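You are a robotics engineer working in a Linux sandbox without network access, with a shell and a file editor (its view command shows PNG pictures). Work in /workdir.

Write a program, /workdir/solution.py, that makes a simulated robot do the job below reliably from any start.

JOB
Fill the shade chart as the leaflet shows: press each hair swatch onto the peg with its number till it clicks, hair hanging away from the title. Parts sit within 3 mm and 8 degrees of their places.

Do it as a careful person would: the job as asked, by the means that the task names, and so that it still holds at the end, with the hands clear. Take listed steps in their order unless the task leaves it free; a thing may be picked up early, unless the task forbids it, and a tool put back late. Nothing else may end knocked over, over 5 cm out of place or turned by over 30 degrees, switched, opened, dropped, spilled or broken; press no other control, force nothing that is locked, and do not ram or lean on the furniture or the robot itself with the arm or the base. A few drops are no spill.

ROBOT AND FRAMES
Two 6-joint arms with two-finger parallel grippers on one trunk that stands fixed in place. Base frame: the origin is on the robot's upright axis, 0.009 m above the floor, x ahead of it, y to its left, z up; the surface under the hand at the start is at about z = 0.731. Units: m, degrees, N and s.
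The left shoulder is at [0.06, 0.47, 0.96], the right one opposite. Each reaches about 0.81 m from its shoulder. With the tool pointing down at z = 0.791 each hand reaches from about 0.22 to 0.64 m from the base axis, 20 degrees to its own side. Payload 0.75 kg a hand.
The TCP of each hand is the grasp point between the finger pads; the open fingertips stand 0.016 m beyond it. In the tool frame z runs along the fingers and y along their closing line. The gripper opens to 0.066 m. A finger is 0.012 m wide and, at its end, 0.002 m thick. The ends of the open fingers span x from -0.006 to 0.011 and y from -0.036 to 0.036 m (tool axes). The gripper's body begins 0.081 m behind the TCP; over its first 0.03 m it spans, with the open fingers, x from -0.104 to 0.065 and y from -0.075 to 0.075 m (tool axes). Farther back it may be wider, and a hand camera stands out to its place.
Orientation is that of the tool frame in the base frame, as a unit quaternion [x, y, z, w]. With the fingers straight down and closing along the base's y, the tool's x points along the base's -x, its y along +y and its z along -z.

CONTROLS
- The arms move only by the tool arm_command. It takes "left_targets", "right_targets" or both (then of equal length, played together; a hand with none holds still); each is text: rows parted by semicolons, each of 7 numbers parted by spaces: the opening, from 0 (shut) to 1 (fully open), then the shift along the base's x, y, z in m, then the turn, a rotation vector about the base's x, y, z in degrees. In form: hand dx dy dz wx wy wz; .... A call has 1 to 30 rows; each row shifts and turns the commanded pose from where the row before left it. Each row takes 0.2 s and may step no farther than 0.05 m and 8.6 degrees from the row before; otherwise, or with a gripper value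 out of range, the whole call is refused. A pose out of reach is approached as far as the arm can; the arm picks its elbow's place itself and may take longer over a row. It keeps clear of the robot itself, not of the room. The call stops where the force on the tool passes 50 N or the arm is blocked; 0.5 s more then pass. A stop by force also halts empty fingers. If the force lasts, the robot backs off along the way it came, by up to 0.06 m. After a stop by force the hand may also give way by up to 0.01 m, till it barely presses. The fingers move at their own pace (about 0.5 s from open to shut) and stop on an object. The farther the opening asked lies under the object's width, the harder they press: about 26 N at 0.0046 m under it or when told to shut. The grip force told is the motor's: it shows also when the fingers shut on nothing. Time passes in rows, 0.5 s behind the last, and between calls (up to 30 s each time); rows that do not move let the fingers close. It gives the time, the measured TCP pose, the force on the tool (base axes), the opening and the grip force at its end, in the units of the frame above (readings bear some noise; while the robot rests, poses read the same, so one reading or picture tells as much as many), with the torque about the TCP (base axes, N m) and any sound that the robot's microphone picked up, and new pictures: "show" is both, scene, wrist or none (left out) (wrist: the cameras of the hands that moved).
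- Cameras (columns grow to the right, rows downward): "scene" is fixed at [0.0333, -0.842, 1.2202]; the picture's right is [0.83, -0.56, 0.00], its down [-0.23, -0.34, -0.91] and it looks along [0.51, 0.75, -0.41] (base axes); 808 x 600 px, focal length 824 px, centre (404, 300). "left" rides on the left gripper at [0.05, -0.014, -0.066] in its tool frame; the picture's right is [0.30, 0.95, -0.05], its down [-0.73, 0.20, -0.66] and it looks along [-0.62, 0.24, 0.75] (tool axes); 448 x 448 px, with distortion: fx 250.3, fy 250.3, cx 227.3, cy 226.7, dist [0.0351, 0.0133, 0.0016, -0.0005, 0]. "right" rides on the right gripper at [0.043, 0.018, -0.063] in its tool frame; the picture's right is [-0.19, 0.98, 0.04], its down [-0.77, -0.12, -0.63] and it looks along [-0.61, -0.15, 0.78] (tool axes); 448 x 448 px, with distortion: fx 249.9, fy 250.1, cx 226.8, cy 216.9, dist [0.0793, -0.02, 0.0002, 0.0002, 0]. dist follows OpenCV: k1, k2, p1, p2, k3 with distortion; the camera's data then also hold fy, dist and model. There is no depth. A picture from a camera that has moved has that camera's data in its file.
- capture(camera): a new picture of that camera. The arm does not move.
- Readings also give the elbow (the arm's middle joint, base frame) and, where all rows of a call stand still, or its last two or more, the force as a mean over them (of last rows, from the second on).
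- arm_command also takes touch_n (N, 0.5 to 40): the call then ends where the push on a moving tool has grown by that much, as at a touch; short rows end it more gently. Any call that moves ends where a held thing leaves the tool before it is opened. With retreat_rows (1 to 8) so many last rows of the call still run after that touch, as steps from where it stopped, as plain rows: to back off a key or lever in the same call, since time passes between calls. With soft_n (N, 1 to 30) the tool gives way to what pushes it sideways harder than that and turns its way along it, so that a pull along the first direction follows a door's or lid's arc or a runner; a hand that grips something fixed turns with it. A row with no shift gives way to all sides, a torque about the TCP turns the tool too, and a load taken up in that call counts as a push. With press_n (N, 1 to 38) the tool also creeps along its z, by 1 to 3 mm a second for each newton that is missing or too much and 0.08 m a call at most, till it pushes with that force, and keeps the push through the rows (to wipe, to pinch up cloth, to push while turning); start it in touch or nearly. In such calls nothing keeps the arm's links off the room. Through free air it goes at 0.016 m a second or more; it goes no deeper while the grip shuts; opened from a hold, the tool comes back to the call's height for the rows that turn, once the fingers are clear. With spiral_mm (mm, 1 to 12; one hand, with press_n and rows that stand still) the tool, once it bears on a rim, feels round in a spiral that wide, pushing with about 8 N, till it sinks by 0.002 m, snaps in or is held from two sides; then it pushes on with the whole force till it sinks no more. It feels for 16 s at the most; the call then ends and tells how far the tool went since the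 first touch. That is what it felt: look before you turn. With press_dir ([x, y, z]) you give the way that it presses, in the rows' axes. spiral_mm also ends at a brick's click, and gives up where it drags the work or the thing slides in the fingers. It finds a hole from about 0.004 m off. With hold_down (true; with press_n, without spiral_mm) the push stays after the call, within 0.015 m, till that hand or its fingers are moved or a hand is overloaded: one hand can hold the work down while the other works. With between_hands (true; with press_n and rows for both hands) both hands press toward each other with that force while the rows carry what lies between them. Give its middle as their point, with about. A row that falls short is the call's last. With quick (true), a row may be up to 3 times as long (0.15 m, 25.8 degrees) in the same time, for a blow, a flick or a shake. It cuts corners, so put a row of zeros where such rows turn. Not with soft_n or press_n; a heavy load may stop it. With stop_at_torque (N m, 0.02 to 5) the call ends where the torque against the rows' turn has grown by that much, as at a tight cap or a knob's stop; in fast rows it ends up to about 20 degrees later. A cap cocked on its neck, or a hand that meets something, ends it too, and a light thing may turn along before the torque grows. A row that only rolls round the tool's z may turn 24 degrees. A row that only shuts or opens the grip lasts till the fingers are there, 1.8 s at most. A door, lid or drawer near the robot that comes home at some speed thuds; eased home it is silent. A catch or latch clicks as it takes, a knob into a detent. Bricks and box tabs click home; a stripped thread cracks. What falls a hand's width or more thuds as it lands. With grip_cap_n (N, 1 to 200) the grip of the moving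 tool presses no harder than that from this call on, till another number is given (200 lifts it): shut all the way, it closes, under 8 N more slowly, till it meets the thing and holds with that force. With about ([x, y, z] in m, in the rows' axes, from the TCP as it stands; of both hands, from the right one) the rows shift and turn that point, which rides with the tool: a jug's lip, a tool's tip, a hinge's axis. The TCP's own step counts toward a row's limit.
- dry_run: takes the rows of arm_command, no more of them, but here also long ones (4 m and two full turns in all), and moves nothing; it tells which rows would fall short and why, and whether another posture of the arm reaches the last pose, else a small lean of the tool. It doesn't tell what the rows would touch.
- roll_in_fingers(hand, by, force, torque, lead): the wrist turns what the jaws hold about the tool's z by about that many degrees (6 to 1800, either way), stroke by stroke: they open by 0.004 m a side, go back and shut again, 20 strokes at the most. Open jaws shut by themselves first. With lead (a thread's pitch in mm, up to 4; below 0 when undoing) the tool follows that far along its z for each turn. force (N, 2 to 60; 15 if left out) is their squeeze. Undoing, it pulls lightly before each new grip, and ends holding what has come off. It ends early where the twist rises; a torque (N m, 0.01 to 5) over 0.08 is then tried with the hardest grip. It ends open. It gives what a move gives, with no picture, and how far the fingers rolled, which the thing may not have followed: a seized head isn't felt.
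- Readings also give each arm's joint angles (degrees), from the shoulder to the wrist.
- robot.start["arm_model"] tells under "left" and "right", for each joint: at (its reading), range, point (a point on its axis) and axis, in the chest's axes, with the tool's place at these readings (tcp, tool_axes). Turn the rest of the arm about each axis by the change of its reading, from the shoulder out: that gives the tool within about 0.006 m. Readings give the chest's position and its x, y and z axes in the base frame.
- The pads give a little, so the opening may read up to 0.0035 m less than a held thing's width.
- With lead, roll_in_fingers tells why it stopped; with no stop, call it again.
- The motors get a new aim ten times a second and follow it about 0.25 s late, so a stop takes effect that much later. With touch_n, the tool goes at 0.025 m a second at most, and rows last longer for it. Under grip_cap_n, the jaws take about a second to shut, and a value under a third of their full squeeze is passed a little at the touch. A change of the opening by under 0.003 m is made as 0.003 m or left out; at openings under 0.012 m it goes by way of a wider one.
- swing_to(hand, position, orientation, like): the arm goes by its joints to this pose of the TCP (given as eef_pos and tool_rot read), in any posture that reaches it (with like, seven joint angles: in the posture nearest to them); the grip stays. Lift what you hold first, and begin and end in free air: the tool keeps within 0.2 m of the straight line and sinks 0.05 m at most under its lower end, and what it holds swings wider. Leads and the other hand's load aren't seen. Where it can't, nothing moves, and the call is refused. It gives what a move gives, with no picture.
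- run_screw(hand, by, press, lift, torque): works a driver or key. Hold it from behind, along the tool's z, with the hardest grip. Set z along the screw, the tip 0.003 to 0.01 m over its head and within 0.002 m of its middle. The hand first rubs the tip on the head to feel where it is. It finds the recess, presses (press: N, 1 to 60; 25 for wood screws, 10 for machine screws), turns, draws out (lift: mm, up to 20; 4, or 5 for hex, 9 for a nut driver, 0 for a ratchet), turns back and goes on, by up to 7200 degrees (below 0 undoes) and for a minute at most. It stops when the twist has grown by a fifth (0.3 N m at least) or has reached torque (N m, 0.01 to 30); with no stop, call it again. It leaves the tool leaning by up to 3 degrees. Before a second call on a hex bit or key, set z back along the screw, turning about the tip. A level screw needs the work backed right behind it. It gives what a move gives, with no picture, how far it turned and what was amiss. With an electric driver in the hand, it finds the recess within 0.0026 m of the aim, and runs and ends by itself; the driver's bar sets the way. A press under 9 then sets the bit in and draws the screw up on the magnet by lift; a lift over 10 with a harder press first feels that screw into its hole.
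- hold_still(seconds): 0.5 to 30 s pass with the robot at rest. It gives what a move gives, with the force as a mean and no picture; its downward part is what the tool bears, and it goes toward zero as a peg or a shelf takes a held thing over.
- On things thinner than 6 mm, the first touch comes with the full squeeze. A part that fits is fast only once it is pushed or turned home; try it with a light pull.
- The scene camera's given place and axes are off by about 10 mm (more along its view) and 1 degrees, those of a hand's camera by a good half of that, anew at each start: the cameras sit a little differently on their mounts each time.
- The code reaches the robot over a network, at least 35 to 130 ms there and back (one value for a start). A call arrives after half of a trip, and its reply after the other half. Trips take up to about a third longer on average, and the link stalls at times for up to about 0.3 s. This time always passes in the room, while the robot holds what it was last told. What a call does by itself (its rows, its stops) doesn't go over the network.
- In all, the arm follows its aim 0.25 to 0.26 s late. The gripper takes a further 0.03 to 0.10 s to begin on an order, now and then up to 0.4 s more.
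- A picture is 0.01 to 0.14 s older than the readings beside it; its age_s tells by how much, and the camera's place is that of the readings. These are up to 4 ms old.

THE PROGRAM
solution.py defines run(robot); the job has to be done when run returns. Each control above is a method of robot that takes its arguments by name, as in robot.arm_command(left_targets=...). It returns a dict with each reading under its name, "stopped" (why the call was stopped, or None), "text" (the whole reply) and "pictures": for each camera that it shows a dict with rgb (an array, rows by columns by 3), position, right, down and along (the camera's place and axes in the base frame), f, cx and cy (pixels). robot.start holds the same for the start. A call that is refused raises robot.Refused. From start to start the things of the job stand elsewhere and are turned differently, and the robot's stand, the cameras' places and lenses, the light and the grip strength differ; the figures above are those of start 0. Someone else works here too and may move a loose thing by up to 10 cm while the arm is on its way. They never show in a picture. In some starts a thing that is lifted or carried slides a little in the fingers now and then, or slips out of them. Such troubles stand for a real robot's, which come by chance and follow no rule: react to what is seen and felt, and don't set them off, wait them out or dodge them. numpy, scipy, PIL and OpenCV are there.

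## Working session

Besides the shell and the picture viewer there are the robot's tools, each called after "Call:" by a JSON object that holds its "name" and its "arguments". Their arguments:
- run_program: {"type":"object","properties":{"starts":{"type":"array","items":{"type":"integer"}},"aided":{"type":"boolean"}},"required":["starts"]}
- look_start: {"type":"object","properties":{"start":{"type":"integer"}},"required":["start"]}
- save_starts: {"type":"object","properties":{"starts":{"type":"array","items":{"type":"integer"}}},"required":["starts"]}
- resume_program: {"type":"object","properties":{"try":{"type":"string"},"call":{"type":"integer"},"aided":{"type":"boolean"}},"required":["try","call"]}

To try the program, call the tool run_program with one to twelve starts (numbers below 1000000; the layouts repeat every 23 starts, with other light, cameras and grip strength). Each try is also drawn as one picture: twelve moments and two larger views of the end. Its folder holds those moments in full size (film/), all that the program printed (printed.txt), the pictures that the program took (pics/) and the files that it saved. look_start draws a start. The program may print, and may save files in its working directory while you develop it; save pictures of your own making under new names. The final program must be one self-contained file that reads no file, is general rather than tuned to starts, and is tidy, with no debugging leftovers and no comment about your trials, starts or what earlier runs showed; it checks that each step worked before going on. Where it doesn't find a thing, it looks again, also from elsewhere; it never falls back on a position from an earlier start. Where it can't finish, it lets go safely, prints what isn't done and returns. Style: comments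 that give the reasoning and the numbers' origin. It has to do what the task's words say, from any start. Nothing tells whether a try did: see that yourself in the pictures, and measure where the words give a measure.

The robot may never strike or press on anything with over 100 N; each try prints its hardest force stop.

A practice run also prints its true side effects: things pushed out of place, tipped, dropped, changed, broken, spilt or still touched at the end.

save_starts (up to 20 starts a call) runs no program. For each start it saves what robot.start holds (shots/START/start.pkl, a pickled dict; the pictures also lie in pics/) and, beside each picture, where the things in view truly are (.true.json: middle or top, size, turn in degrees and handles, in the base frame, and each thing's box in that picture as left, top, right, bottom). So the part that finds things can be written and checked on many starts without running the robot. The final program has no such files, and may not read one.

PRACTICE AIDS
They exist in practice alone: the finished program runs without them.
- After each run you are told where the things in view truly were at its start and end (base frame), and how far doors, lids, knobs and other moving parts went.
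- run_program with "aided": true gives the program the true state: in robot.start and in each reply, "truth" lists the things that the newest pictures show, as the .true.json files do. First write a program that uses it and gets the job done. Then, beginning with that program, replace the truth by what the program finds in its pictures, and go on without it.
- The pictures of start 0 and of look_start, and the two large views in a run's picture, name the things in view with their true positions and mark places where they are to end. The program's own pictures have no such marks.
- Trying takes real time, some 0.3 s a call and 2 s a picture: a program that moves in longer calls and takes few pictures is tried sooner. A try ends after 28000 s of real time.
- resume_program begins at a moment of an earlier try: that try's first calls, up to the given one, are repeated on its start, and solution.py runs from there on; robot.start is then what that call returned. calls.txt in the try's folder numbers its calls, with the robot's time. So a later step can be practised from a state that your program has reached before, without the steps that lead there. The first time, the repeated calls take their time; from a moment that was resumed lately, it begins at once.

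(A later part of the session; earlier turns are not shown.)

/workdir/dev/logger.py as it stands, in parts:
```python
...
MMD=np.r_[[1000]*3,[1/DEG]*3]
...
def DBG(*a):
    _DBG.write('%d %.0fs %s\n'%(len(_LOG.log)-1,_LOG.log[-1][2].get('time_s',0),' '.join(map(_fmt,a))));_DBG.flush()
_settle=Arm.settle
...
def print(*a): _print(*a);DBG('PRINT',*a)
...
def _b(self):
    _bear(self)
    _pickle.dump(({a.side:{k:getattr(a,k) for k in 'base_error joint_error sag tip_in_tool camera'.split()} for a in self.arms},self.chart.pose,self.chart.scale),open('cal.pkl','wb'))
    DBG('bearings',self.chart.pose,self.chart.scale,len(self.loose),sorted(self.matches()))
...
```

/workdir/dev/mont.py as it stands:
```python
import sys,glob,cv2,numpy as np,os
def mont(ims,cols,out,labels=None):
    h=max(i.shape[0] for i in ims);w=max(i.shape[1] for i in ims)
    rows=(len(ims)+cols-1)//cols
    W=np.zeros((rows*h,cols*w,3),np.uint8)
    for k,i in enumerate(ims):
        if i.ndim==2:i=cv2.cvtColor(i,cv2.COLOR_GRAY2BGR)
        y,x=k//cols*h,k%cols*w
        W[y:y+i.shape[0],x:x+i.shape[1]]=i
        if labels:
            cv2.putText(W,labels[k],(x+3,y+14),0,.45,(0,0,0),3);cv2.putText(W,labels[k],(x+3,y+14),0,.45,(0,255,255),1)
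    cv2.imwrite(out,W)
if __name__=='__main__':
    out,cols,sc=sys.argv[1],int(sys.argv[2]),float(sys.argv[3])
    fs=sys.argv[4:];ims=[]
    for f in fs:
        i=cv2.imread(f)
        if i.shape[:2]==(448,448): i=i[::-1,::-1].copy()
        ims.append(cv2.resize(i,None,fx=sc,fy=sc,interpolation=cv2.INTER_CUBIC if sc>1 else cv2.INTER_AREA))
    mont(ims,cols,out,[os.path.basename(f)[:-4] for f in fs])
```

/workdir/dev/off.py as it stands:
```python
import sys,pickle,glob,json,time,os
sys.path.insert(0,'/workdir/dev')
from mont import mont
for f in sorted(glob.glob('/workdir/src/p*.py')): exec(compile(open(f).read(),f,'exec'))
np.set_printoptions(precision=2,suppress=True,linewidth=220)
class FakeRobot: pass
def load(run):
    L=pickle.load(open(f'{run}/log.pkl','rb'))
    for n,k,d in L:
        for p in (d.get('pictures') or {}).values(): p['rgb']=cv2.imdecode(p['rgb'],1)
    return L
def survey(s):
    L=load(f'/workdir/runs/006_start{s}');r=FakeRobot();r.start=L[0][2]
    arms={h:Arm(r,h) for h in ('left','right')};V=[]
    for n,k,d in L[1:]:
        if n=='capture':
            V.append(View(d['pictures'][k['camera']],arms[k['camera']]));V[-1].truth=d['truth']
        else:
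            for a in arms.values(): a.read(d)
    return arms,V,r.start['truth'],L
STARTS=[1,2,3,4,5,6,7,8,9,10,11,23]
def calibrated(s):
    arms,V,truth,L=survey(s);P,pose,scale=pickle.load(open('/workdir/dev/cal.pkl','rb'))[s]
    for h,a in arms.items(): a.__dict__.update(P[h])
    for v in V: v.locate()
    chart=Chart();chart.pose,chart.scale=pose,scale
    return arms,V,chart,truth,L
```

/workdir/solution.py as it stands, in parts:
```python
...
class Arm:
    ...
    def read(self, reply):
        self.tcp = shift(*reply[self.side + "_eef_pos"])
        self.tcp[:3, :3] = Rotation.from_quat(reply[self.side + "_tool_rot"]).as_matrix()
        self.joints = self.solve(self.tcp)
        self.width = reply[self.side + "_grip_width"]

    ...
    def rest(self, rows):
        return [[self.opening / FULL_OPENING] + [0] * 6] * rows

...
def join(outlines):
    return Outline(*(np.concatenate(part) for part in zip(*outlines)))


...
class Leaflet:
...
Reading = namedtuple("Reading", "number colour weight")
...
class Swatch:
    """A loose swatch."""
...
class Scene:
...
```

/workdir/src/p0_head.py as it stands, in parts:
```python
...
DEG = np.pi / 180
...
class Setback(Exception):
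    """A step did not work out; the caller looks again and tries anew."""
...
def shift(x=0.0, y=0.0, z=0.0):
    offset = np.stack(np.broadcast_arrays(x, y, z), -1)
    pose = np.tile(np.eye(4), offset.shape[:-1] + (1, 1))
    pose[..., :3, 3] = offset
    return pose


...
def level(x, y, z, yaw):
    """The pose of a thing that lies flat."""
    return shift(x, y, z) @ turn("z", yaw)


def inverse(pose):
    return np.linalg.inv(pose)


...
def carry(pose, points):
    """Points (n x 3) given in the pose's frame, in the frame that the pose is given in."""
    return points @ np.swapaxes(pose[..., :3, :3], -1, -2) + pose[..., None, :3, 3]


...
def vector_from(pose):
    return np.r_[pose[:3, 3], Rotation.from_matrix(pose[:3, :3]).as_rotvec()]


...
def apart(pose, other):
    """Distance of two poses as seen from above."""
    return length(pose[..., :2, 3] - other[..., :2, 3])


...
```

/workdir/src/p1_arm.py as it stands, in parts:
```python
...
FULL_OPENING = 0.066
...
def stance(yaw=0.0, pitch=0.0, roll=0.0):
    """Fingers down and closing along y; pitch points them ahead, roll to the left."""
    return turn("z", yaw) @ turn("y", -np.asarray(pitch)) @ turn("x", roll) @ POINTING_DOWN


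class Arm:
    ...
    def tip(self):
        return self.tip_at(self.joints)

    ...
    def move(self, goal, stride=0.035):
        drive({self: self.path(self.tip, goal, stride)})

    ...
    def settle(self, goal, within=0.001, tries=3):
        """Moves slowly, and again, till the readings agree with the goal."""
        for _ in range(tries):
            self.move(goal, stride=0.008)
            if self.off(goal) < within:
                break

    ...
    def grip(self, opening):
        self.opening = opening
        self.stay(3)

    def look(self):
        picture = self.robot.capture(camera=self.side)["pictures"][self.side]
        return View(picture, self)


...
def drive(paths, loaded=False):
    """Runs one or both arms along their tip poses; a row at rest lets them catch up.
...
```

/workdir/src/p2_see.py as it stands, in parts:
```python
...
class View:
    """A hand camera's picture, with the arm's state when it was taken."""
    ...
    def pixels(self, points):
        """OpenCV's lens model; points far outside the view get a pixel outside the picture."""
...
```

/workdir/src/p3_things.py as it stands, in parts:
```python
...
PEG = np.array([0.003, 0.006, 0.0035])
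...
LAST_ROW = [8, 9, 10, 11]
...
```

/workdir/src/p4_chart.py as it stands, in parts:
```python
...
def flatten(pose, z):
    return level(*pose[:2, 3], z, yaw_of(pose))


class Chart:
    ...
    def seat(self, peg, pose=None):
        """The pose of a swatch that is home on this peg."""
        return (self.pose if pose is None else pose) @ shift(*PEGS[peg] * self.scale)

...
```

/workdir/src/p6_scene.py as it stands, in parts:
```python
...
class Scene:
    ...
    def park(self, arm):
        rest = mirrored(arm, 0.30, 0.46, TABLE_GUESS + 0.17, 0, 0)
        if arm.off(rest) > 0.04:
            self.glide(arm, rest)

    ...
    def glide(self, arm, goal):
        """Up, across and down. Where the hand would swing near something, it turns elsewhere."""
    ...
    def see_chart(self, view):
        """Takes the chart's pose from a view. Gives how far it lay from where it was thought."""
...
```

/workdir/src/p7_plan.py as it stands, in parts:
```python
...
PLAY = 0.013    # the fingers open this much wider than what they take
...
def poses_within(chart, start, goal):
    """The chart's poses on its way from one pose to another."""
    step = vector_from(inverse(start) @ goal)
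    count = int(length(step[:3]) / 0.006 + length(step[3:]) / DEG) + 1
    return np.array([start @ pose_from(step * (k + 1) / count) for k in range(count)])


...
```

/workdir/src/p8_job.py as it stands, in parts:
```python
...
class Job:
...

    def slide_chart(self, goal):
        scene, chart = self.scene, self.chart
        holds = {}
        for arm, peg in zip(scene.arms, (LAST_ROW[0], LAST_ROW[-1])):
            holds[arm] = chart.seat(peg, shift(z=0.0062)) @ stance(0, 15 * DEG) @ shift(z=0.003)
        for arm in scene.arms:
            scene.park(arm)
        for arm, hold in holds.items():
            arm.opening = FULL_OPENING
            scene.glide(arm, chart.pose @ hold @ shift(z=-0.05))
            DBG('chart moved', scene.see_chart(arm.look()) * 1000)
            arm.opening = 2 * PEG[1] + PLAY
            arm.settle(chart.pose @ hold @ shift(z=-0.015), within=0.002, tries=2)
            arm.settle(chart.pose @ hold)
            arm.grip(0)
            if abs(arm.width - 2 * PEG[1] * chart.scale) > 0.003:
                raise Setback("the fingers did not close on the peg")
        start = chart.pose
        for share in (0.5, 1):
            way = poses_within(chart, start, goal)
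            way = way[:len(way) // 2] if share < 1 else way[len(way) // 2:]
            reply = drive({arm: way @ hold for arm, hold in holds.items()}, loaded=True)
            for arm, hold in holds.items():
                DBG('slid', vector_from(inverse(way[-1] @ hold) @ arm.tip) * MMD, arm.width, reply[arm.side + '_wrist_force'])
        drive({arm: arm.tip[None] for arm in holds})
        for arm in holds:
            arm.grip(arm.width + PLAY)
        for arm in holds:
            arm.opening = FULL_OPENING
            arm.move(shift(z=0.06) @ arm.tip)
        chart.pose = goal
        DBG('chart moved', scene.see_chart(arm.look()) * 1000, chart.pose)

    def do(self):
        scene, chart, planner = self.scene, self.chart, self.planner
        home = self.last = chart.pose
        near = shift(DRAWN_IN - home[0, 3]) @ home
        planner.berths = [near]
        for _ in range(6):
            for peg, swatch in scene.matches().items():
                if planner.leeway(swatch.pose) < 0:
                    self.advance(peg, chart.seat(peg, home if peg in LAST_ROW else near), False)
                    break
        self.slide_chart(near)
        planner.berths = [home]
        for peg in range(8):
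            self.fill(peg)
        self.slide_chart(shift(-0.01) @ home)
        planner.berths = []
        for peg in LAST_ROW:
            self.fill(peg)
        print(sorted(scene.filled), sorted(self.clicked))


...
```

```bash
cd /workdir && wc -l src/*.py; cat runs/007_start1/dbg.txt; tail -5 runs/007_start1/calls.txt | cut -c1-300; python3 - <<'EOF'
import pickle
L=pickle.load(open('/workdir/runs/007_start1/log.pkl','rb'))
for n,k,d in L[-9:]:
    print(n,[(d[h+'_eef_pos'],d[h+'_wrist_force'],d[h+'_grip_width'],d[h+'_finger_force']) for h in ('left','right') if h+'_eef_pos' in d])
EOF
```

```text
   97 src/p0_head.py
  204 src/p1_arm.py
  233 src/p2_see.py
  106 src/p3_things.py
  131 src/p4_chart.py
  114 src/p5_swatch.py
  201 src/p6_scene.py
  121 src/p7_plan.py
  163 src/p8_job.py
 1370 total
54 0s bearings <532 48 755 1d> 1.07 12 [0, 1, 2, 3, 4, 5, 6, 7, 8, 9, 10, 11]
57 0s chart moved 0.132
59 106s    settle 2 [ 0.  -0.4 -0.9]
61 108s    settle 2 [-0.4  0.2 -0.8]
62 110s    grip 0 12.7
64 0s chart moved 0.662
65 116s    settle 1 [-1.5 -0.4 -0.8]
68 119s    settle 3 [1.1 1.3 0.3]
69 120s    grip 0 12.7
66 116.7 s arm_command
67 117.6 s arm_command
68 118.6 s arm_command
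69 119.9 s arm_command
70 123.2 s arm_command
arm_command [([0.458, 0.1755, 0.7749], [-7.4, 6.3, -0.1], 0.0127, 21.1), ([0.3088, -0.4582, 0.9352], [7.0, 0.9, -0.8], 0.0659, 0.0)]
arm_command [([0.4581, 0.1755, 0.7749], [-5.8, 4.7, 0.4], 0.0127, 21.0), ([0.4455, -0.0578, 0.8199], [-8.4, -10.9, 1.7], 0.0659, 0.2)]
capture []
arm_command [([0.4581, 0.1755, 0.7749], [-6.4, 6.0, -0.5], 0.0127, 20.7), ([0.4569, -0.0538, 0.789], [-7.7, -9.5, 2.4], 0.0246, 0.1)]
arm_command [([0.4581, 0.1755, 0.7749], [-6.9, 5.3, 0.0], 0.0127, 20.9), ([0.4646, -0.0522, 0.7749], [-7.9, -8.1, 3.7], 0.0246, 0.0)]
arm_command [([0.4581, 0.1755, 0.7749], [-6.2, 5.1, 0.0], 0.0127, 20.7), ([0.4648, -0.0534, 0.7761], [-8.4, -10.3, 2.0], 0.0246, 0.0)]
arm_command [([0.4581, 0.1755, 0.7749], [-6.8, 5.7, 0.6], 0.0127, 21.0), ([0.4635, -0.0522, 0.7756], [4.4, 5.8, -0.5], 0.0246, 0.1)]
arm_command [([0.4582, 0.1756, 0.7748], [-6.2, 5.9, -0.6], 0.0127, 20.8), ([0.4637, -0.053, 0.775], [4.7, 6.2, 0.8], 0.0127, 20.9)]
arm_command [([0.3967, 0.1756, 0.7749], [-2.4, 3.3, 1.6], 0.0, 16.5), ([0.4012, -0.0546, 0.7742], [0.8, 1.2, 1.7], 0.0, 16.8)]
```

View /workdir/runs/007_start1/film.png

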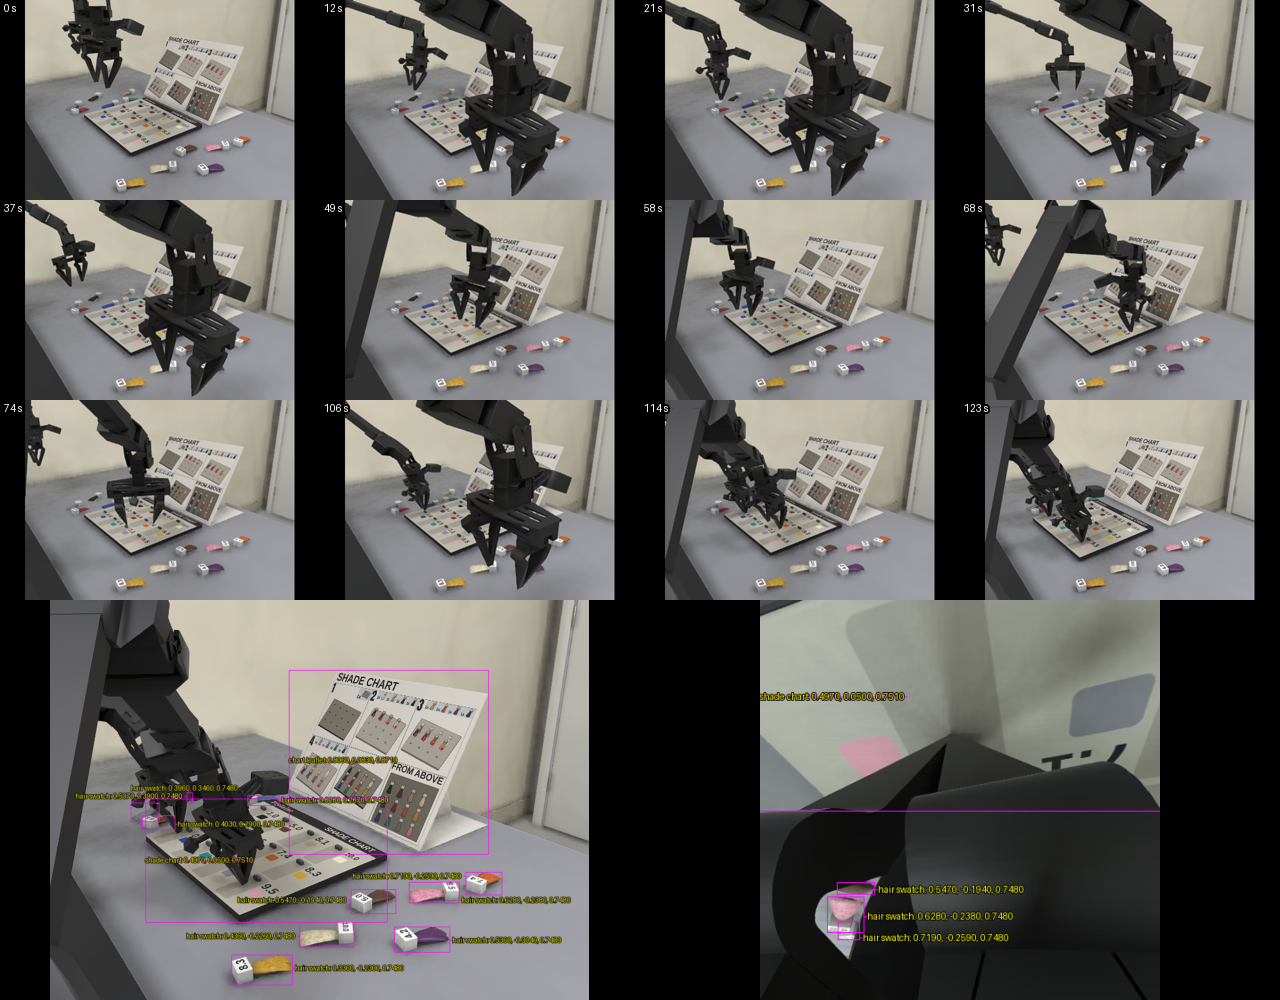

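```bash
cd /workdir && cat > dev/mk.py <<'EOF'
"""mk.py [exp.py [run_dir]]: builds solution.py = src + experiment + logger, with the run's calibration embedded"""
import sys,glob,base64
t=''.join(open(f).read() for f in sorted(glob.glob('/workdir/src/p*.py')))
if len(sys.argv)>2:
    t+='''

def restore(robot):
    import base64,pickle
    S=Scene(robot);P,S.chart.pose,S.chart.scale=pickle.loads(base64.b64decode(%r))[:3]
    for a in S.arms: a.__dict__.update(P[a.side])
    return S
'''%base64.b64encode(open(sys.argv[2]+'/cal.pkl','rb').read())
if len(sys.argv)>1: t+='\n\n'+open(sys.argv[1]).read()
open('/workdir/solution.py','w').write(t+open('/workdir/dev/logger.py').read())
compile(open('/workdir/solution.py').read(),'solution.py','exec')
EOF
cat > dev/e5.py <<'EOF'
def run(robot):
    S=restore(robot)
    for i in range(14):
        rows='0 -0.003 0 0 0 0 0; 0 -0.003 0 0 0 0 0; 0 -0.002 0 0 0 0 0' if i else '0 0 0 0 0 0 0'
        d=robot.arm_command(left_targets=rows,right_targets=rows,show='scene')
        c=[t for t in d['truth'] if t['name']=='shade chart'][0]
        print(c['centre'],c['yaw'],*[np.r_[np.array(d[h+'_eef_pos'])*1000,d[h+'_wrist_force'],d[h+'_grip_width']*1000] for h in ('left','right')])
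        if d['stopped']: break
EOF
python3 dev/mk.py dev/e5.py runs/007_start1
```

```text
(no output)
```

Call:
{"name": "resume_program", "arguments": {"try": "007_start1", "call": 69, "aided": true}}

```text
start 1: the program crashed; ended at 120 s after 0 calls; force stops 0; side effects: shade board is still touched; picture: runs/008_start1/film.png
truly, at the start (base frame, m): hair swatch middle [0.507, 0.39, 0.748], turned -61.0 degrees; hair swatch middle [0.547, -0.194, 0.748], turned 97.0 degrees; hair swatch middle [0.654, 0.352, 0.748], turned -93.0 degrees; hair swatch middle [0.436, -0.226, 0.748], turned -125.0 degrees; hair swatch middle [0.536, -0.304, 0.748], turned 78.0 degrees; hair swatch middle [0.403, 0.29, 0.748], turned 108.0 degrees; hair swatch middle [0.719, -0.259, 0.748], turned 103.0 degrees; hair swatch middle [0.336, -0.23, 0.748], turned 80.0 degrees; hair swatch middle [0.522, 0.265, 0.748], turned -89.0 degrees; hair swatch middle [0.626, 0.267, 0.748], turned 84.0 degrees; hair swatch middle [0.396, 0.346, 0.748], turned -67.0 degrees; hair swatch middle [0.628, -0.238, 0.748], turned -125.0 degrees; shade chart middle [0.537, 0.049, 0.751], turned -89.0 degrees; chart leaflet middle [0.806, 0.083, 0.871], turned -89.0 degrees
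truly, at the end (base frame, m): hair swatch middle [0.507, 0.39, 0.748], turned -61.0 degrees; hair swatch middle [0.547, -0.194, 0.748], turned 97.0 degrees; hair swatch middle [0.654, 0.352, 0.748], turned -93.0 degrees; hair swatch middle [0.436, -0.226, 0.748], turned -125.0 degrees; hair swatch middle [0.536, -0.304, 0.748], turned 78.0 degrees; hair swatch middle [0.403, 0.29, 0.748], turned 108.0 degrees; hair swatch middle [0.719, -0.259, 0.748], turned 103.0 degrees; hair swatch middle [0.336, -0.23, 0.748], turned 80.0 degrees; hair swatch middle [0.522, 0.265, 0.748], turned -89.0 degrees; hair swatch middle [0.626, 0.267, 0.748], turned 84.0 degrees; hair swatch middle [0.396, 0.346, 0.748], turned -67.0 degrees; hair swatch middle [0.628, -0.238, 0.748], turned -125.0 degrees; shade chart middle [0.537, 0.05, 0.751], turned -89.0 degrees; chart leaflet middle [0.806, 0.083, 0.871], turned -89.0 degrees
HmUjAduZGFycmF5lJOUSwCFlEMBYpSHlFKUKEsBSwRLBIaUaAeMBWR0eXBllJOUjAJmOJSJiIeUUpQoSwOMATyUTk5OSv////9K/////0sAdJRiiUOAksZzlv7/7z8wrE5fuLE8vxlddKH7m1G/AGUgW+/kVD/cYM6zYKU8P/mY5U7//+8/cqko4vxuRr8APQtIq9xWPynoRRs9nVE/8t1GBQtrRj/+mBhM/v/vPwBwnZCsVyU/AAAAAAAAAAAAAAAAAAAAAAAAAAAAAAAAAAAAAAAA8D+UdJRijAtqb2ludF9lcnJvcpRoBmgJSwCFlGgLh5RSlChLAUsGhZRoE4lDMBk03sJAZmY/p22kxAzUZb/MRXzmN+qBP4oCFLodiZC/OiOYF9Weaz+mmMz6XCSZP5R0lGKMA3NhZ5RoBmgJSwCFlGgLh5RSlChLAUsDhZRoE4lDGD0ZQDvMDSG/oFbnXDxEVD/uAmZOfk10v5R0lGKMC3RpcF9pbl90b29slGgGaAlLAIWUaAuHlFKUKEsBSwRLBIaUaBOJQ4D/wvFW9//vP7uBBwQp4WS/P7pDvP7AVT9vLTvbJpVrP7v+J9Z92GQ/ycfEGO//7z8Im/VO+3BpPyl/HjWo1yW/u5C7fibiVb8ieZKG3mlpv4iwtgn0/+8/MgNNODkPkD8AAAAAAAAAAAAAAAAAAAAAAAAAAAAAAAAAAAAAAADwP5R0lGKMBmNhbWVyYZRoBmgJSwCFlGgLh5RSlChLAUsESwSGlGgTiUOAw+UX20Ltzj99GfJsot/pv1EXCDJMK+G/zC+SnQLKpz+6S0ufqgTvP+ZPFUdgCc0/xXYcnSg7uD+kJGF9iPuBv9qSspP1Iac/QXI6vMtf4b8DiJCIbNXqPzC1pmmVtLS/AAAAAAAAAAAAAAAAAAAAAAAAAAAAAAAAAAAAAAAA8D+UdJRidYwFcmlnaHSUfZQojApiYXNlX2Vycm9ylGgGaAlLAIWUaAuHlFKUKEsBSwRLBIaUaBOJQ4BGXK3i///vP2MuQVgimzU/b8rszL+B+L4Ajoyui1AiPyFjiHpdmzW/OvXhhP//7z/ac1LiZ2JDvwC4gfTxJye/+SMcOGVN+D7OJLFceGJDP0gm6qH//+8/AEjpviDNMb8AAAAAAAAAAAAAAAAAAAAAAAAAAAAAAAAAAAAAAADwP5R0lGKMC2pvaW50X2Vycm9ylGgGaAlLAIWUaAuHlFKUKEsBSwaFlGgTiUMwTKFyDtfhYL/XkxRvF6liv3lzuKMgMXM/3sUEHN7RUj+CRmDf7G2TPw3WTRqC8Ic/lHSUYowDc2FnlGgGaAlLAIWUaAuHlFKUKEsBSwOFlGgTiUMYRxnSWuvlS7/WO9YQ0AVmP5lK98sd9mC/lHSUYowLdGlwX2luX3Rvb2yUaAZoCUsAhZRoC4eUUpQoSwFLBEsEhpRoE4lDgNfGM6z2/+8/5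T93ASbMUr9/YFX0a41mP2BrifS0vmo/Jb+/Cy7RUj91D09r/v/vP9a+r5qfdDy/9Lr64tB0MD+3de5kX4xmvxoetzKjqTw/nL3w2vf/7z8Bgj4+VwCQPwAAAAAAAAAAAAAAAAAAAAAAAAAAAAAAAAAAAAAAAPA/lHSUYowGY2FtZXJhlGgGaAlLAIWUaAuHlFKUKEsBSwRLBIaUaBOJQ4DLBKc2rPrMv5L8hT4cTem/c5hlDg404r9IBLBZc7CjPw+DIzsXBe8/bFAQdeEawL+2oSqugf/Kv8A+QR6JMo8/2AhqwrReuD+7pMLlgyzjv/D/ZqYUcOk/GMueFdvMtb8AAAAAAAAAAAAAAAAAAAAAAAAAAAAAAAAAAAAAAADwP5R0lGJ1dWgGaAlLAIWUaAuHlFKUKEsBSwRLBIaUaBOJQ4D1Gsw8ZP7vP2M/gcl6SpS/AAAAAAAAAABHk+3/FwfhP2M/gcl6SpQ/9RrMPGT+7z8AAAAAAAAAAHPWXionmqg/AAAAAAAAAAAAAAAAAAAAAAAAAAAAAPA/qxbulGIs6D8AAAAAAAAAAAAAAAAAAAAAAAAAAAAAAAAAAAAAAADwP5R0lGJoBIwGc2NhbGFylJOUaBNDCIv2g0slEfE/lIaUUpSHlC4='))[:3]
  File "solution.py", line 937, in __init__
    self.arms = [Arm(robot, side) for side in ("left", "right")]
                 ~~~^^^^^^^^^^^^^
  File "solution.py", line 138, in __init__
    self.camera = inverse(self.tcp @ TIP) @ told_pose(robot.start["pictures"][side])
                                                      ~~~~~~~~~~~~~~~~~~~~~~~^^^^^^
KeyError: 'left'
```

```bash
cd /workdir && cat > dev/mk.py <<'EOF'
"""mk.py [exp.py [run_dir]]: builds solution.py = src + experiment + logger, with the run's calibration embedded"""
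import sys,glob,base64
t=''.join(open(f).read() for f in sorted(glob.glob('/workdir/src/p*.py')))
if len(sys.argv)>2:
    t+='''

_STATE=%r
def restore(robot):
    import base64,pickle
    robot.start['pictures']={h:dict(position=[0,0,0],right=X,down=Y,along=Z) for h in ('left','right')}
    S=Scene(robot);P,S.chart.pose,S.chart.scale,*rest=pickle.loads(base64.b64decode(_STATE))
    for a in S.arms: a.__dict__.update(P[a.side])
    if rest:
        S.leaflet=Leaflet.__new__(Leaflet);S.leaflet.__dict__.update(rest[0])
        S.fields=[[Reading(*f,1000.)] for f in rest[1]]
        for pose,merit,r in rest[2]:
            S.loose.append(Swatch(pose,merit));S.loose[-1].readings=[Reading(*r,30.)]
    return S
'''%base64.b64encode(open(sys.argv[2]+'/cal.pkl','rb').read())
if len(sys.argv)>1: t+='\n\n'+open(sys.argv[1]).read()
open('/workdir/solution.py','w').write(t+open('/workdir/dev/logger.py').read())
compile(open('/workdir/solution.py').read(),'solution.py','exec')
EOF
sed -i "s/for a in self.arms},self.chart.pose,self.chart.scale),open/for a in self.arms},self.chart.pose,self.chart.scale,self.leaflet.__dict__,[summary(f) for f in self.fields],[(w.pose,w.merit,summary(w.readings)) for w in self.loose if w.readings]),open/" dev/logger.py
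python3 dev/mk.py dev/e5.py runs/007_start1
```

```text
(no output)
```

Call:
{"name": "resume_program", "arguments": {"try": "007_start1", "call": 69, "aided": true}}

```text
start 1: the program ran to its end; ended at 136 s after 14 calls; force stops 0; side effects: shade board is still touched; picture: runs/009_start1/film.png
truly, at the start (base frame, m): hair swatch middle [0.507, 0.39, 0.748], turned -61.0 degrees; hair swatch middle [0.547, -0.194, 0.748], turned 97.0 degrees; hair swatch middle [0.654, 0.352, 0.748], turned -93.0 degrees; hair swatch middle [0.436, -0.226, 0.748], turned -125.0 degrees; hair swatch middle [0.536, -0.304, 0.748], turned 78.0 degrees; hair swatch middle [0.403, 0.29, 0.748], turned 108.0 degrees; hair swatch middle [0.719, -0.259, 0.748], turned 103.0 degrees; hair swatch middle [0.336, -0.23, 0.748], turned 80.0 degrees; hair swatch middle [0.522, 0.265, 0.748], turned -89.0 degrees; hair swatch middle [0.626, 0.267, 0.748], turned 84.0 degrees; hair swatch middle [0.396, 0.346, 0.748], turned -67.0 degrees; hair swatch middle [0.628, -0.238, 0.748], turned -125.0 degrees; shade chart middle [0.537, 0.049, 0.751], turned -89.0 degrees; chart leaflet middle [0.806, 0.083, 0.871], turned -89.0 degrees
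truly, at the end (base frame, m): hair swatch middle [0.547, -0.194, 0.748], turned 97.0 degrees; hair swatch middle [0.654, 0.352, 0.748], turned -93.0 degrees; hair swatch middle [0.436, -0.226, 0.748], turned -125.0 degrees; hair swatch middle [0.536, -0.304, 0.748], turned 78.0 degrees; hair swatch middle [0.403, 0.29, 0.748], turned 108.0 degrees; hair swatch middle [0.719, -0.259, 0.748], turned 103.0 degrees; hair swatch middle [0.336, -0.23, 0.748], turned 80.0 degrees; hair swatch middle [0.522, 0.265, 0.748], turned -89.0 degrees; hair swatch middle [0.626, 0.267, 0.748], turned 84.0 degrees; hair swatch middle [0.396, 0.346, 0.748], turned -67.0 degrees; hair swatch middle [0.628, -0.238, 0.748], turned -125.0 degrees; shade chart middle [0.444, 0.049, 0.751], turned -89.0 degrees; chart leaflet middle [0.806, 0.083, 0.871], turned -89.0 degrees
[0.537, 0.05, 0.751] -89.0 [458.4 175.7 774.6  -6.9   5.3  -0.1  12.7] [463.8 -52.9 775.2   4.4   6.1   2.4  12.7]
[0.537, 0.05, 0.751] -89.0 [458.2 175.6 774.7   9.3  -6.9   0.2  12.7] [463.5 -52.9 775.2  15.   16.    0.1  12.7]
[0.53, 0.049, 0.751] -89.0 [451.1 174.4 774.7  13.  -10.4   0.5  12.7] [455.1 -54.  774.9  13.9  13.6  -0.4  12.7]
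[0.523, 0.049, 0.751] -89.0 [443.4 174.3 774.6  12.5  -9.8  -0.2  12.7] [448.7 -54.1 775.2  14.   14.   -0.1  12.7]
[0.516, 0.049, 0.751] -89.0 [435.8 174.1 774.6  13.5 -10.2  -0.6  12.7] [440.8 -53.9 775.   13.2  13.   -0.2  12.7]
[0.507, 0.049, 0.751] -89.0 [426.7 174.  774.4  11.6  -8.1  -1.1  12.7] [431.7 -53.9 774.5  13.7  15.3   0.1  12.7]
[0.499, 0.049, 0.751] -89.0 [418.1 173.8 774.3  10.6 -10.1  -0.5  12.7] [423.7 -54.1 774.6  12.3  14.3  -0.1  12.7]
[0.491, 0.048, 0.751] -89.0 [410.3 173.6 774.5  10.8 -10.6  -0.2  12.7] [415.3 -54.2 774.3  12.3  13.2  -0.1  12.7]
[0.484, 0.049, 0.751] -89.0 [402.7 173.6 774.4  11.8 -11.2   0.4  12.7] [408.  -54.  774.5  11.7  11.6  -0.4  12.7]
[0.475, 0.048, 0.751] -89.0 [393.5 173.2 774.4  10.4 -10.    0.3  12.7] [398.4 -54.1 774.5  13.2  13.4   0.1  12.7]
[0.468, 0.049, 0.751] -89.0 [386.3 173.2 774.4   9.9 -10.6  -0.4  12.7] [391.8 -54.  774.3  11.8  12.4  -0.5  12.7]
[0.459, 0.049, 0.751] -89.0 [377.2 173.2 774.5   9.7  -9.6  -0.7  12.7] [382.  -53.8 774.3  10.5  12.4   0.6  12.7]
[0.451, 0.048, 0.751] -89.0 [369.9 173.  774.6  10.2 -11.4  -1.1  12.7] [374.5 -53.9 774.4  11.1  12.8   0.5  12.7]
[0.444, 0.049, 0.751] -89.0 [362.  173.  774.4   9.6 -10.5  -0.1  12.7] [367.1 -53.6 774.2  11.4  14.   -0.1  12.7]
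```

```bash
cd /workdir && python3 - <<'EOF'
p='src/p8_job.py';t=open(p).read()
a=t.index('    def slide_chart');b=t.index('    def do(self)')
t=t[:a]+'''    def slide_chart(self, goal):
        scene, chart = self.scene, self.chart
        for _ in range(6):
            try:
                self.slide_once(goal)
            except Setback as setback:
                print(setback)
            drive({arm: arm.tip[None] for arm in scene.arms})
            for arm in scene.arms:
                arm.grip(min(arm.width + PLAY, FULL_OPENING))
            for arm in scene.arms:
                arm.move(shift(z=0.06) @ arm.tip)
            arm.grip(FULL_OPENING)
            DBG('chart moved', scene.see_chart(arm.look()) * 1000, chart.pose)
            if apart(chart.pose, goal) < 0.012:
                return

    def slide_once(self, goal):
        scene, chart = self.scene, self.chart
        holds = {}
        for arm, peg in zip(scene.arms, (LAST_ROW[0], LAST_ROW[-1])):
            holds[arm] = chart.seat(peg, shift(z=0.0052)) @ stance(0, 15 * DEG) @ shift(z=0.003)
        for arm in scene.arms:
            scene.park(arm)
        for arm, hold in holds.items():
            arm.opening = FULL_OPENING
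            scene.glide(arm, chart.pose @ hold @ shift(z=-0.05))
            DBG('chart moved', scene.see_chart(arm.look()) * 1000)
            arm.opening = 2 * PEG[1] + PLAY
            arm.settle(chart.pose @ hold @ shift(z=-0.015), within=0.002, tries=2)
            arm.settle(chart.pose @ hold)
            arm.grip(0)
            if abs(arm.width - 2 * PEG[1] * chart.scale) > 0.003:
                raise Setback("the fingers did not close on the peg")
        way = poses_within(chart, chart.pose, goal)
        for leg in np.array_split(way, len(way) // 15 + 1):
            reply = drive({arm: leg @ hold for arm, hold in holds.items()}, loaded=True)
            chart.pose = leg[-1]
            for arm, hold in holds.items():
                DBG('slid', vector_from(inverse(leg[-1] @ hold) @ arm.tip) * MMD, arm.width, reply[arm.side + '_wrist_force'])

'''+t[b:]
open(p,'w').write(t)
EOF
sed -i 's/length(step\[:3\]) \/ 0.006 + /length(step[:3]) \/ 0.003 + /' src/p7_plan.py; python3 dev/mk.py
```

```text
(no output)
```

Call:
{"name": "run_program", "arguments": {"starts": [1,3], "aided": true}}

```text
start 1: the program crashed; ended at 2213 s after 959 calls; force stops 0; side effects: none; picture: runs/010_start1/film.png
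truly, at the start (base frame, m): hair swatch middle [0.507, 0.39, 0.748], turned -61.0 degrees; hair swatch middle [0.547, -0.194, 0.748], turned 97.0 degrees; hair swatch middle [0.654, 0.352, 0.748], turned -93.0 degrees; hair swatch middle [0.436, -0.226, 0.748], turned -125.0 degrees; hair swatch middle [0.536, -0.304, 0.748], turned 78.0 degrees; hair swatch middle [0.403, 0.29, 0.748], turned 108.0 degrees; hair swatch middle [0.719, -0.259, 0.748], turned 103.0 degrees; hair swatch middle [0.336, -0.23, 0.748], turned 80.0 degrees; hair swatch middle [0.522, 0.265, 0.748], turned -89.0 degrees; hair swatch middle [0.626, 0.267, 0.748], turned 84.0 degrees; hair swatch middle [0.396, 0.346, 0.748], turned -67.0 degrees; hair swatch middle [0.628, -0.238, 0.748], turned -125.0 degrees; shade chart middle [0.537, 0.049, 0.751], turned -89.0 degrees; chart leaflet middle [0.806, 0.083, 0.871], turned -89.0 degrees
truly, at the end (base frame, m): hair swatch middle [0.446, 0.193, 0.769], turned -87.0 degrees; hair swatch middle [0.444, 0.109, 0.769], turned -83.0 degrees; hair swatch middle [0.448, 0.039, 0.768], turned -75.0 degrees; hair swatch middle [0.454, -0.053, 0.766], turned -87.0 degrees; hair swatch middle [0.364, 0.174, 0.769], turned -92.0 degrees; hair swatch middle [0.364, 0.093, 0.769], turned -104.0 degrees; hair swatch middle [0.369, 0.011, 0.768], turned -102.0 degrees; hair swatch middle [0.367, -0.062, 0.769], turned -90.0 degrees; hair swatch middle [0.522, 0.265, 0.748], turned -89.0 degrees; hair swatch middle [0.626, 0.267, 0.748], turned 84.0 degrees; hair swatch middle [0.396, 0.346, 0.748], turned -67.0 degrees; hair swatch middle [0.628, -0.237, 0.748], turned -122.0 degrees; shade chart middle [0.385, 0.051, 0.751], turned -88.0 degrees
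0 the chart is not where it was
0 the swatch is not where it was
0 its swatch is nowhere to be seen
0 its swatch is nowhere to be seen
0 its swatch is nowhere to be seen
0 its swatch is nowhere to be seen
1 the chart is not where it was
1 the swatch is not where it was
1 the swatch is not where it was
1 the swatch is not where it was
1 the swatch is not where it was
2 the chart is not where it was
2 the swatch is not where it was
2 the swatch is not where it was
2 the swatch is not where it was
2 the swatch is not where it was
2 the swatch is not where it was
3 the chart is not where it was
3 the swatch is not where it was
3 the swatch is not where it was
3 the swatch is not where it was
3 the swatch is not where it was
3 the swatch is not where it was
4 the fingers do not get down beside the swatch
4 the chart is not where it was
4 the swatch is not where it was
4 the chart is not where it was
4 the swatch is not where it was
5 the chart is not where it was
5 the swatch is not where it was
5 the chart is not where it was
5 the swatch is not where it was
5 the chart is not where it was
5 the swatch is not where it was
6 the fingers do not get down beside the swatch
6 the chart is not where it was
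6 the swatch is not where it was
6 its swatch is nowhere to be seen
6 its swatch is nowhere to be seen
7 the chart is not where it was
7 the swatch is not where it was
7 the swatch is not where it was
7 its swatch is nowhere to be seen
7 its swatch is nowhere to be seen
7 the swatch is not where it was
the chart is not where it was
Traceback (most recent call last):
  File "solution.py", line 1431, in run
    try: _run(r)
         ~~~~^^^
  File "solution.py", line 1376, in run
    Job(scene).do()
    ~~~~~~~~~~~~~^^
  File "solution.py", line 1366, in do
    self.slide_chart(shift(-0.01) @ home)
    ~~~~~~~~~~~~~~~~^^^^^^^^^^^^^^^^^^^^^
  File "solution.py", line 1324, in slide_chart
    DBG('chart moved', scene.see_chart(arm.look()) * 1000, chart.pose)
                       ~~~~~~~~~~~~~~~^^^^^^^^^^^^
  File "solution.py", line 1082, in see_chart
    raise Setback("the chart is not where it was")
<run_path>.Setback: the chart is not where it was

start 3: the program crashed; ended at 1767 s after 855 calls; force stops 0; side effects: none; picture: runs/010_start3/film.png
truly, at the start (base frame, m): hair swatch middle [0.502, -0.308, 0.745], turned -129.0 degrees; hair swatch middle [0.491, -0.219, 0.745], turned 81.0 degrees; hair swatch middle [0.635, 0.173, 0.745], turned -107.0 degrees; hair swatch middle [0.526, -0.365, 0.745], turned -83.0 degrees; hair swatch middle [0.653, 0.301, 0.745], turned -61.0 degrees; hair swatch middle [0.406, -0.201, 0.745], turned -130.0 degrees; hair swatch middle [0.455, 0.222, 0.745], turned -84.0 degrees; hair swatch middle [0.552, 0.227, 0.745], turned 73.0 degrees; hair swatch middle [0.631, -0.301, 0.745], turned -108.0 degrees; hair swatch middle [0.566, 0.328, 0.745], turned -129.0 degrees; hair swatch middle [0.361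, 0.193, 0.745], turned -49.0 degrees; hair swatch middle [0.38, -0.348, 0.745], turned -102.0 degrees; shade chart middle [0.529, -0.021, 0.748], turned -99.0 degrees
truly, at the end (base frame, m): hair swatch middle [0.435, 0.088, 0.76], turned -109.0 degrees; hair swatch middle [0.438, 0.015, 0.764], turned -105.0 degrees; hair swatch middle [0.433, -0.024, 0.76], turned -179.0 degrees; hair swatch middle [0.428, -0.147, 0.76], turned -76.0 degrees; hair swatch middle [0.301, 0.072, 0.76], turned -98.0 degrees; hair swatch middle [0.362, 0.018, 0.76], turned -115.0 degrees; hair swatch middle [0.351, -0.038, 0.763], turned -99.0 degrees; hair swatch middle [0.34, -0.107, 0.763], turned -99.0 degrees; hair swatch middle [0.631, -0.301, 0.745], turned -108.0 degrees; hair swatch middle [0.494, 0.328, 0.745], turned -131.0 degrees; hair swatch middle [0.361, 0.193, 0.745], turned -49.0 degrees; hair swatch middle [0.38, -0.348, 0.745], turned -102.0 degrees; shade chart middle [0.376, -0.017, 0.748], turned -98.0 degrees
0 the fingers do not get down beside the swatch
0 the chart is not where it was
0 the swatch is not where it was
0 the swatch is not where it was
0 the swatch is not where it was
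1 the chart is not where it was
1 the swatch is not where it was
1 its swatch is nowhere to be seen
1 its swatch is nowhere to be seen
1 its swatch is nowhere to be seen
1 its swatch is nowhere to be seen
2 the chart is not where it was
2 the swatch is not where it was
2 the chart is not where it was
2 the swatch is not where it was
2 the swatch is not where it was
2 the swatch is not where it was
3 the chart is not where it was
3 the swatch is not where it was
3 the fingers do not get down beside the swatch
3 the fingers do not get down beside the swatch
3 the chart is not where it was
3 the swatch is not where it was
4 the chart is not where it was
4 the swatch is not where it was
4 the chart is not where it was
4 the swatch is not where it was
5 the chart is not where it was
5 the swatch is not where it was
5 the fingers do not get down beside the swatch
5 the swatch is not where it was
5 the swatch is not where it was
5 the swatch is not where it was
6 the chart is not where it was
6 the swatch is not where it was
6 the swatch is not where it was
6 the swatch is not where it was
6 the swatch is not where it was
6 the swatch is not where it was
7 the fingers do not get down beside the swatch
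7 the chart is not where it was
7 the swatch is not where it was
7 the fingers do not get down beside the swatch
7 the chart is not where it was
the chart is not where it was
Traceback (most recent call last):
  File "solution.py", line 1431, in run
    try: _run(r)
         ~~~~^^^
  File "solution.py", line 1376, in run
    Job(scene).do()
    ~~~~~~~~~~~~~^^
  File "solution.py", line 1366, in do
    self.slide_chart(shift(-0.01) @ home)
    ~~~~~~~~~~~~~~~~^^^^^^^^^^^^^^^^^^^^^
  File "solution.py", line 1324, in slide_chart
    DBG('chart moved', scene.see_chart(arm.look()) * 1000, chart.pose)
                       ~~~~~~~~~~~~~~~^^^^^^^^^^^^
  File "solution.py", line 1082, in see_chart
    raise Setback("the chart is not where it was")
<run_path>.Setback: the chart is not where it was
```

```bash
cd /workdir; cat >> dev/off.py <<'EOF'
MMD=np.r_[[1000]*3,[1/DEG]*3]
def replay(run):
    run=glob.glob(f'/workdir/runs/{run}')[0]
    L=pickle.load(open(f'{run}/log.pkl','rb'));r=FakeRobot();r.start=L[0][2];S=Scene(r)
    P,S.chart.pose,S.chart.scale,*rest=pickle.load(open(f'{run}/cal.pkl','rb'))
    for a in S.arms: a.__dict__.update(P[a.side])
    S.leaflet=Leaflet.__new__(Leaflet);S.leaflet.__dict__.update(rest[0]);S.fields=[[Reading(*f,1000.)] for f in rest[1]]
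    S.log=L;S.caps=[i for i,x in enumerate(L) if x[0]=='capture' and x[1]['camera']!='scene']
    if 'truth' in r.start:
        c=[t for t in r.start['truth'] if t['name']=='shade chart'][0]
        S.G=S.chart.pose@inverse(level(*c['centre'][:2],c['foot_top_z'][0]+.016*S.chart.scale,(c['yaw']+90)*DEG))
    def view(i):
        h=L[i][1]['camera'];a=S.arms[h=='right'];j=i
        while h+'_eef_pos' not in L[j][2]: j-=1
        a.read(L[j][2]);p=dict(L[i][2]['pictures'][h]);p['rgb']=cv2.imdecode(p['rgb'],1);v=View(p,a);v.truth=L[i][2].get('truth')
        c=[t for t in v.truth or [] if t['name']=='shade chart']
        v.chart=flatten(S.G@level(*c[0]['centre'],(c[0]['yaw']+90)*DEG),S.chart.pose[2,3]) if c else None
        return v
    S.view=view
    return S
def draw(v,fits=(),k=1):
    im=cv2.resize(v.picture['rgb'][...,::-1].astype(np.uint8),None,fx=k,fy=k,interpolation=cv2.INTER_CUBIC)
    for f in fits:
        for u,s,g in zip(v.pixels(carry(f.pose,f.outline.points)),f.seen,f.found):
            cv2.circle(im,tuple(((u+.5)*k-.5).round().astype(int).tolist()),1,(0,255,0) if g else (0,0,255) if s else (255,128,0),-1)
    return im[::-1,::-1].copy()
EOF
sed -i "s/_LOG.log\[-1\]\[2\].get('time_s',0)/max(x[2].get('time_s',0) for x in _LOG.log[-3:])/" dev/logger.py
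head -75 runs/010_start1/dbg.txt; head -12 runs/010_start3/dbg.txt; grep -h in_hand runs/010_start*/dbg.txt | head -20
```

```text
54 0s bearings <533 48 755 1d> 1.07 12 [0, 1, 2, 3, 4, 5, 6, 7, 8, 9, 10, 11]
57 0s chart moved 0.11
58 105s    settle 1 [-0.3 -0.9  1.7]
59 106s    settle 1 [-0.4  0.2  0.5]
60 108s    grip 0 12.7
62 0s chart moved 0.401
64 114s    settle 2 [-1.1 -0.8 -4. ]
65 116s    settle 1 [ 0.  -0.1  0.2]
66 117s    grip 0 12.7
67 120s slid [-5.1 -0.9  1.4  0.6 -0.6 -0.3] 0.0127 [11.0, -10.2, -6.9]
67 120s slid [-8.5  0.1  2.2 -0.3 -0.7  0. ] 0.0127 [11.6, 13.3, -5.1]
68 124s slid [-2.7 -0.6  0.6  0.1 -0.5 -0.6] 0.0127 [8.2, -11.0, -9.6]
68 124s slid [-6.4  0.7  1.6 -0.3 -0.9 -0.1] 0.0127 [9.3, 13.0, -6.0]
69 127s slid [-2.6 -0.5 -0.   0.1 -0.2 -0.4] 0.0127 [7.8, -10.9, -11.2]
69 127s slid [-6.4  1.   1.4 -0.7 -0.7 -0.1] 0.0127 [8.4, 12.8, -8.0]
70 130s slid [-2.4 -0.  -0.8 -0.  -0.4 -0.5] 0.0127 [6.1, -10.7, -10.6]
70 130s slid [-5.5  1.8  0.7 -0.2 -0.8 -0.1] 0.0127 [7.2, 15.0, -10.6]
72 133s    grip 25.7 25.8
73 134s    grip 25.7 25.8
76 138s    grip 66 65.7
77 0s chart moved 6.28 <381 50 755 2d>
77 0s PLAN 0 L(0,0) <526 402 738 29d> None
81 148s    settle 1 [-0.2  0.  -0.3]
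84 152s    settle 3 [-0.5 -0.1 -1.5]
85 153s    grip 0 25.1
88 0s PRINT 0 the chart is not where it was
89 159s    grip 38.1 37.9
90 161s PLAN 0 L(0,0) <526 402 738 29d> None
92 0s PRINT 0 the swatch is not where it was
93 167s    grip 66 65.9
151 0s PRINT 0 its swatch is nowhere to be seen
209 0s PRINT 0 its swatch is nowhere to be seen
267 0s PRINT 0 its swatch is nowhere to be seen
325 0s PRINT 0 its swatch is nowhere to be seen
325 0s PLAN 1 R(0,-5) <516 -199 738 -173d> <309 -19 755 2d>
330 770s    settle 2 [ -2.7  -2.8 -11.4]
332 772s    settle 2 [0.1 0.4 0.4]
333 773s    grip 0 25.1
336 0s in_hand 0.861 [ 1.1 -0.4  0.1 -0.4 -5.7  0.3]
337 783s    settle 1 [-2.3 -2.2 -8.7]
339 785s    settle 2 [-0.8 -0.3  0.8]
340 786s    grip 38.1 37.9
341 788s PLAN 1 L(0,0) <308 -19 755 2d> None
346 799s    settle 2 [-1.8  2.  -6.1]
349 802s    settle 3 [-0.5  1.   0.2]
350 804s    grip 0 25.1
353 0s PRINT 1 the chart is not where it was
354 810s    grip 38.1 38.1
355 812s PLAN 1 L(0,0) <308 -20 755 1d> None
357 0s PRINT 1 the swatch is not where it was
358 819s    grip 66 65.9
367 0s PLAN 1 L(0,0) <467 110 755 6d> None
369 0s PRINT 1 the swatch is not where it was
370 858s    grip 66 65.9
373 0s PLAN 1 L(0,0) <467 109 755 5d> None
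375 0s PRINT 1 the swatch is not where it was
376 872s    grip 66 65.9
379 0s PLAN 1 L(0,0) <466 109 755 6d> None
381 0s PRINT 1 the swatch is not where it was
382 886s    grip 66 65.9
383 888s PLAN 2 L(0,20) <676 349 738 -4d> None
386 893s    settle 1 [1.  0.6 0.4]
387 894s    settle 1 [-0.5 -0.   0. ]
388 896s    grip 0 25.1
391 0s PRINT 2 the chart is not where it was
392 903s    grip 38.1 37.9
393 904s PLAN 2 L(0,20) <676 349 738 -4d> None
395 0s PRINT 2 the swatch is not where it was
396 911s    grip 66 65.9
415 0s PLAN 2 L(0,15) <471 40 755 21d> None
417 0s PRINT 2 the swatch is not where it was
418 957s    grip 66 65.9
421 0s PLAN 2 L(0,15) <471 40 755 18d> None
423 0s PRINT 2 the swatch is not where it was
424 971s    grip 66 65.9
54 0s bearings <533 -19 752 -9d> 0.928 12 [0, 1, 2, 3, 4, 5, 6, 7, 8, 9, 10, 11]
54 0s PLAN 5 R(0,0) <429 -215 737 -40d> <410 -240 737 30d>
57 108s    settle 1 [-1.1 -0.5 -0.1]
60 111s    settle 3 [-1.1 -0.5 -1.7]
61 113s    grip 0 21.6
64 0s in_hand 0.772 [-0.8 -1.3  0.8 -1.3 -0.2 -1.4]
65 119s    settle 1 [-0.5 -1.4 -1.9]
66 120s    settle 1 [-0.3 -0.1  1.2]
67 122s    grip 34.6 34.5
68 123s PLAN 1 R(180,0) <475 -215 737 172d> <445 -400 737 150d>
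72 130s    settle 2 [-1.4 -1.3 -5. ]
74 132s    settle 2 [-0.5 -0.1 -0.6]
336 0s in_hand 0.861 [ 1.1 -0.4  0.1 -0.4 -5.7  0.3]
510 0s in_hand 0.86 [-0.  -0.6  0.2 -0.8 -1.6  0.3]
627 0s in_hand 0.893 [-1.2  0.8 -0.  -0.9 -0.2  0.7]
64 0s in_hand 0.772 [-0.8 -1.3  0.8 -1.3 -0.2 -1.4]
78 0s in_hand 0.875 [-0.3  0.2  0.6  0.  -0.9 -0.2]
122 0s in_hand 0.844 [-0.2  0.5  0.8 -0.4  1.3  0.2]
608 0s in_hand 0.735 [-0.3 -2.1  1.4 -1.  -0.1  0. ]
638 0s in_hand 0.754 [ 1.6 -0.9  0.9 -1.1 -0.5  0.2]
793 0s in_hand 0.72 [-0.3 -0.6  0.  -0.3  1.6 -0.8]
```

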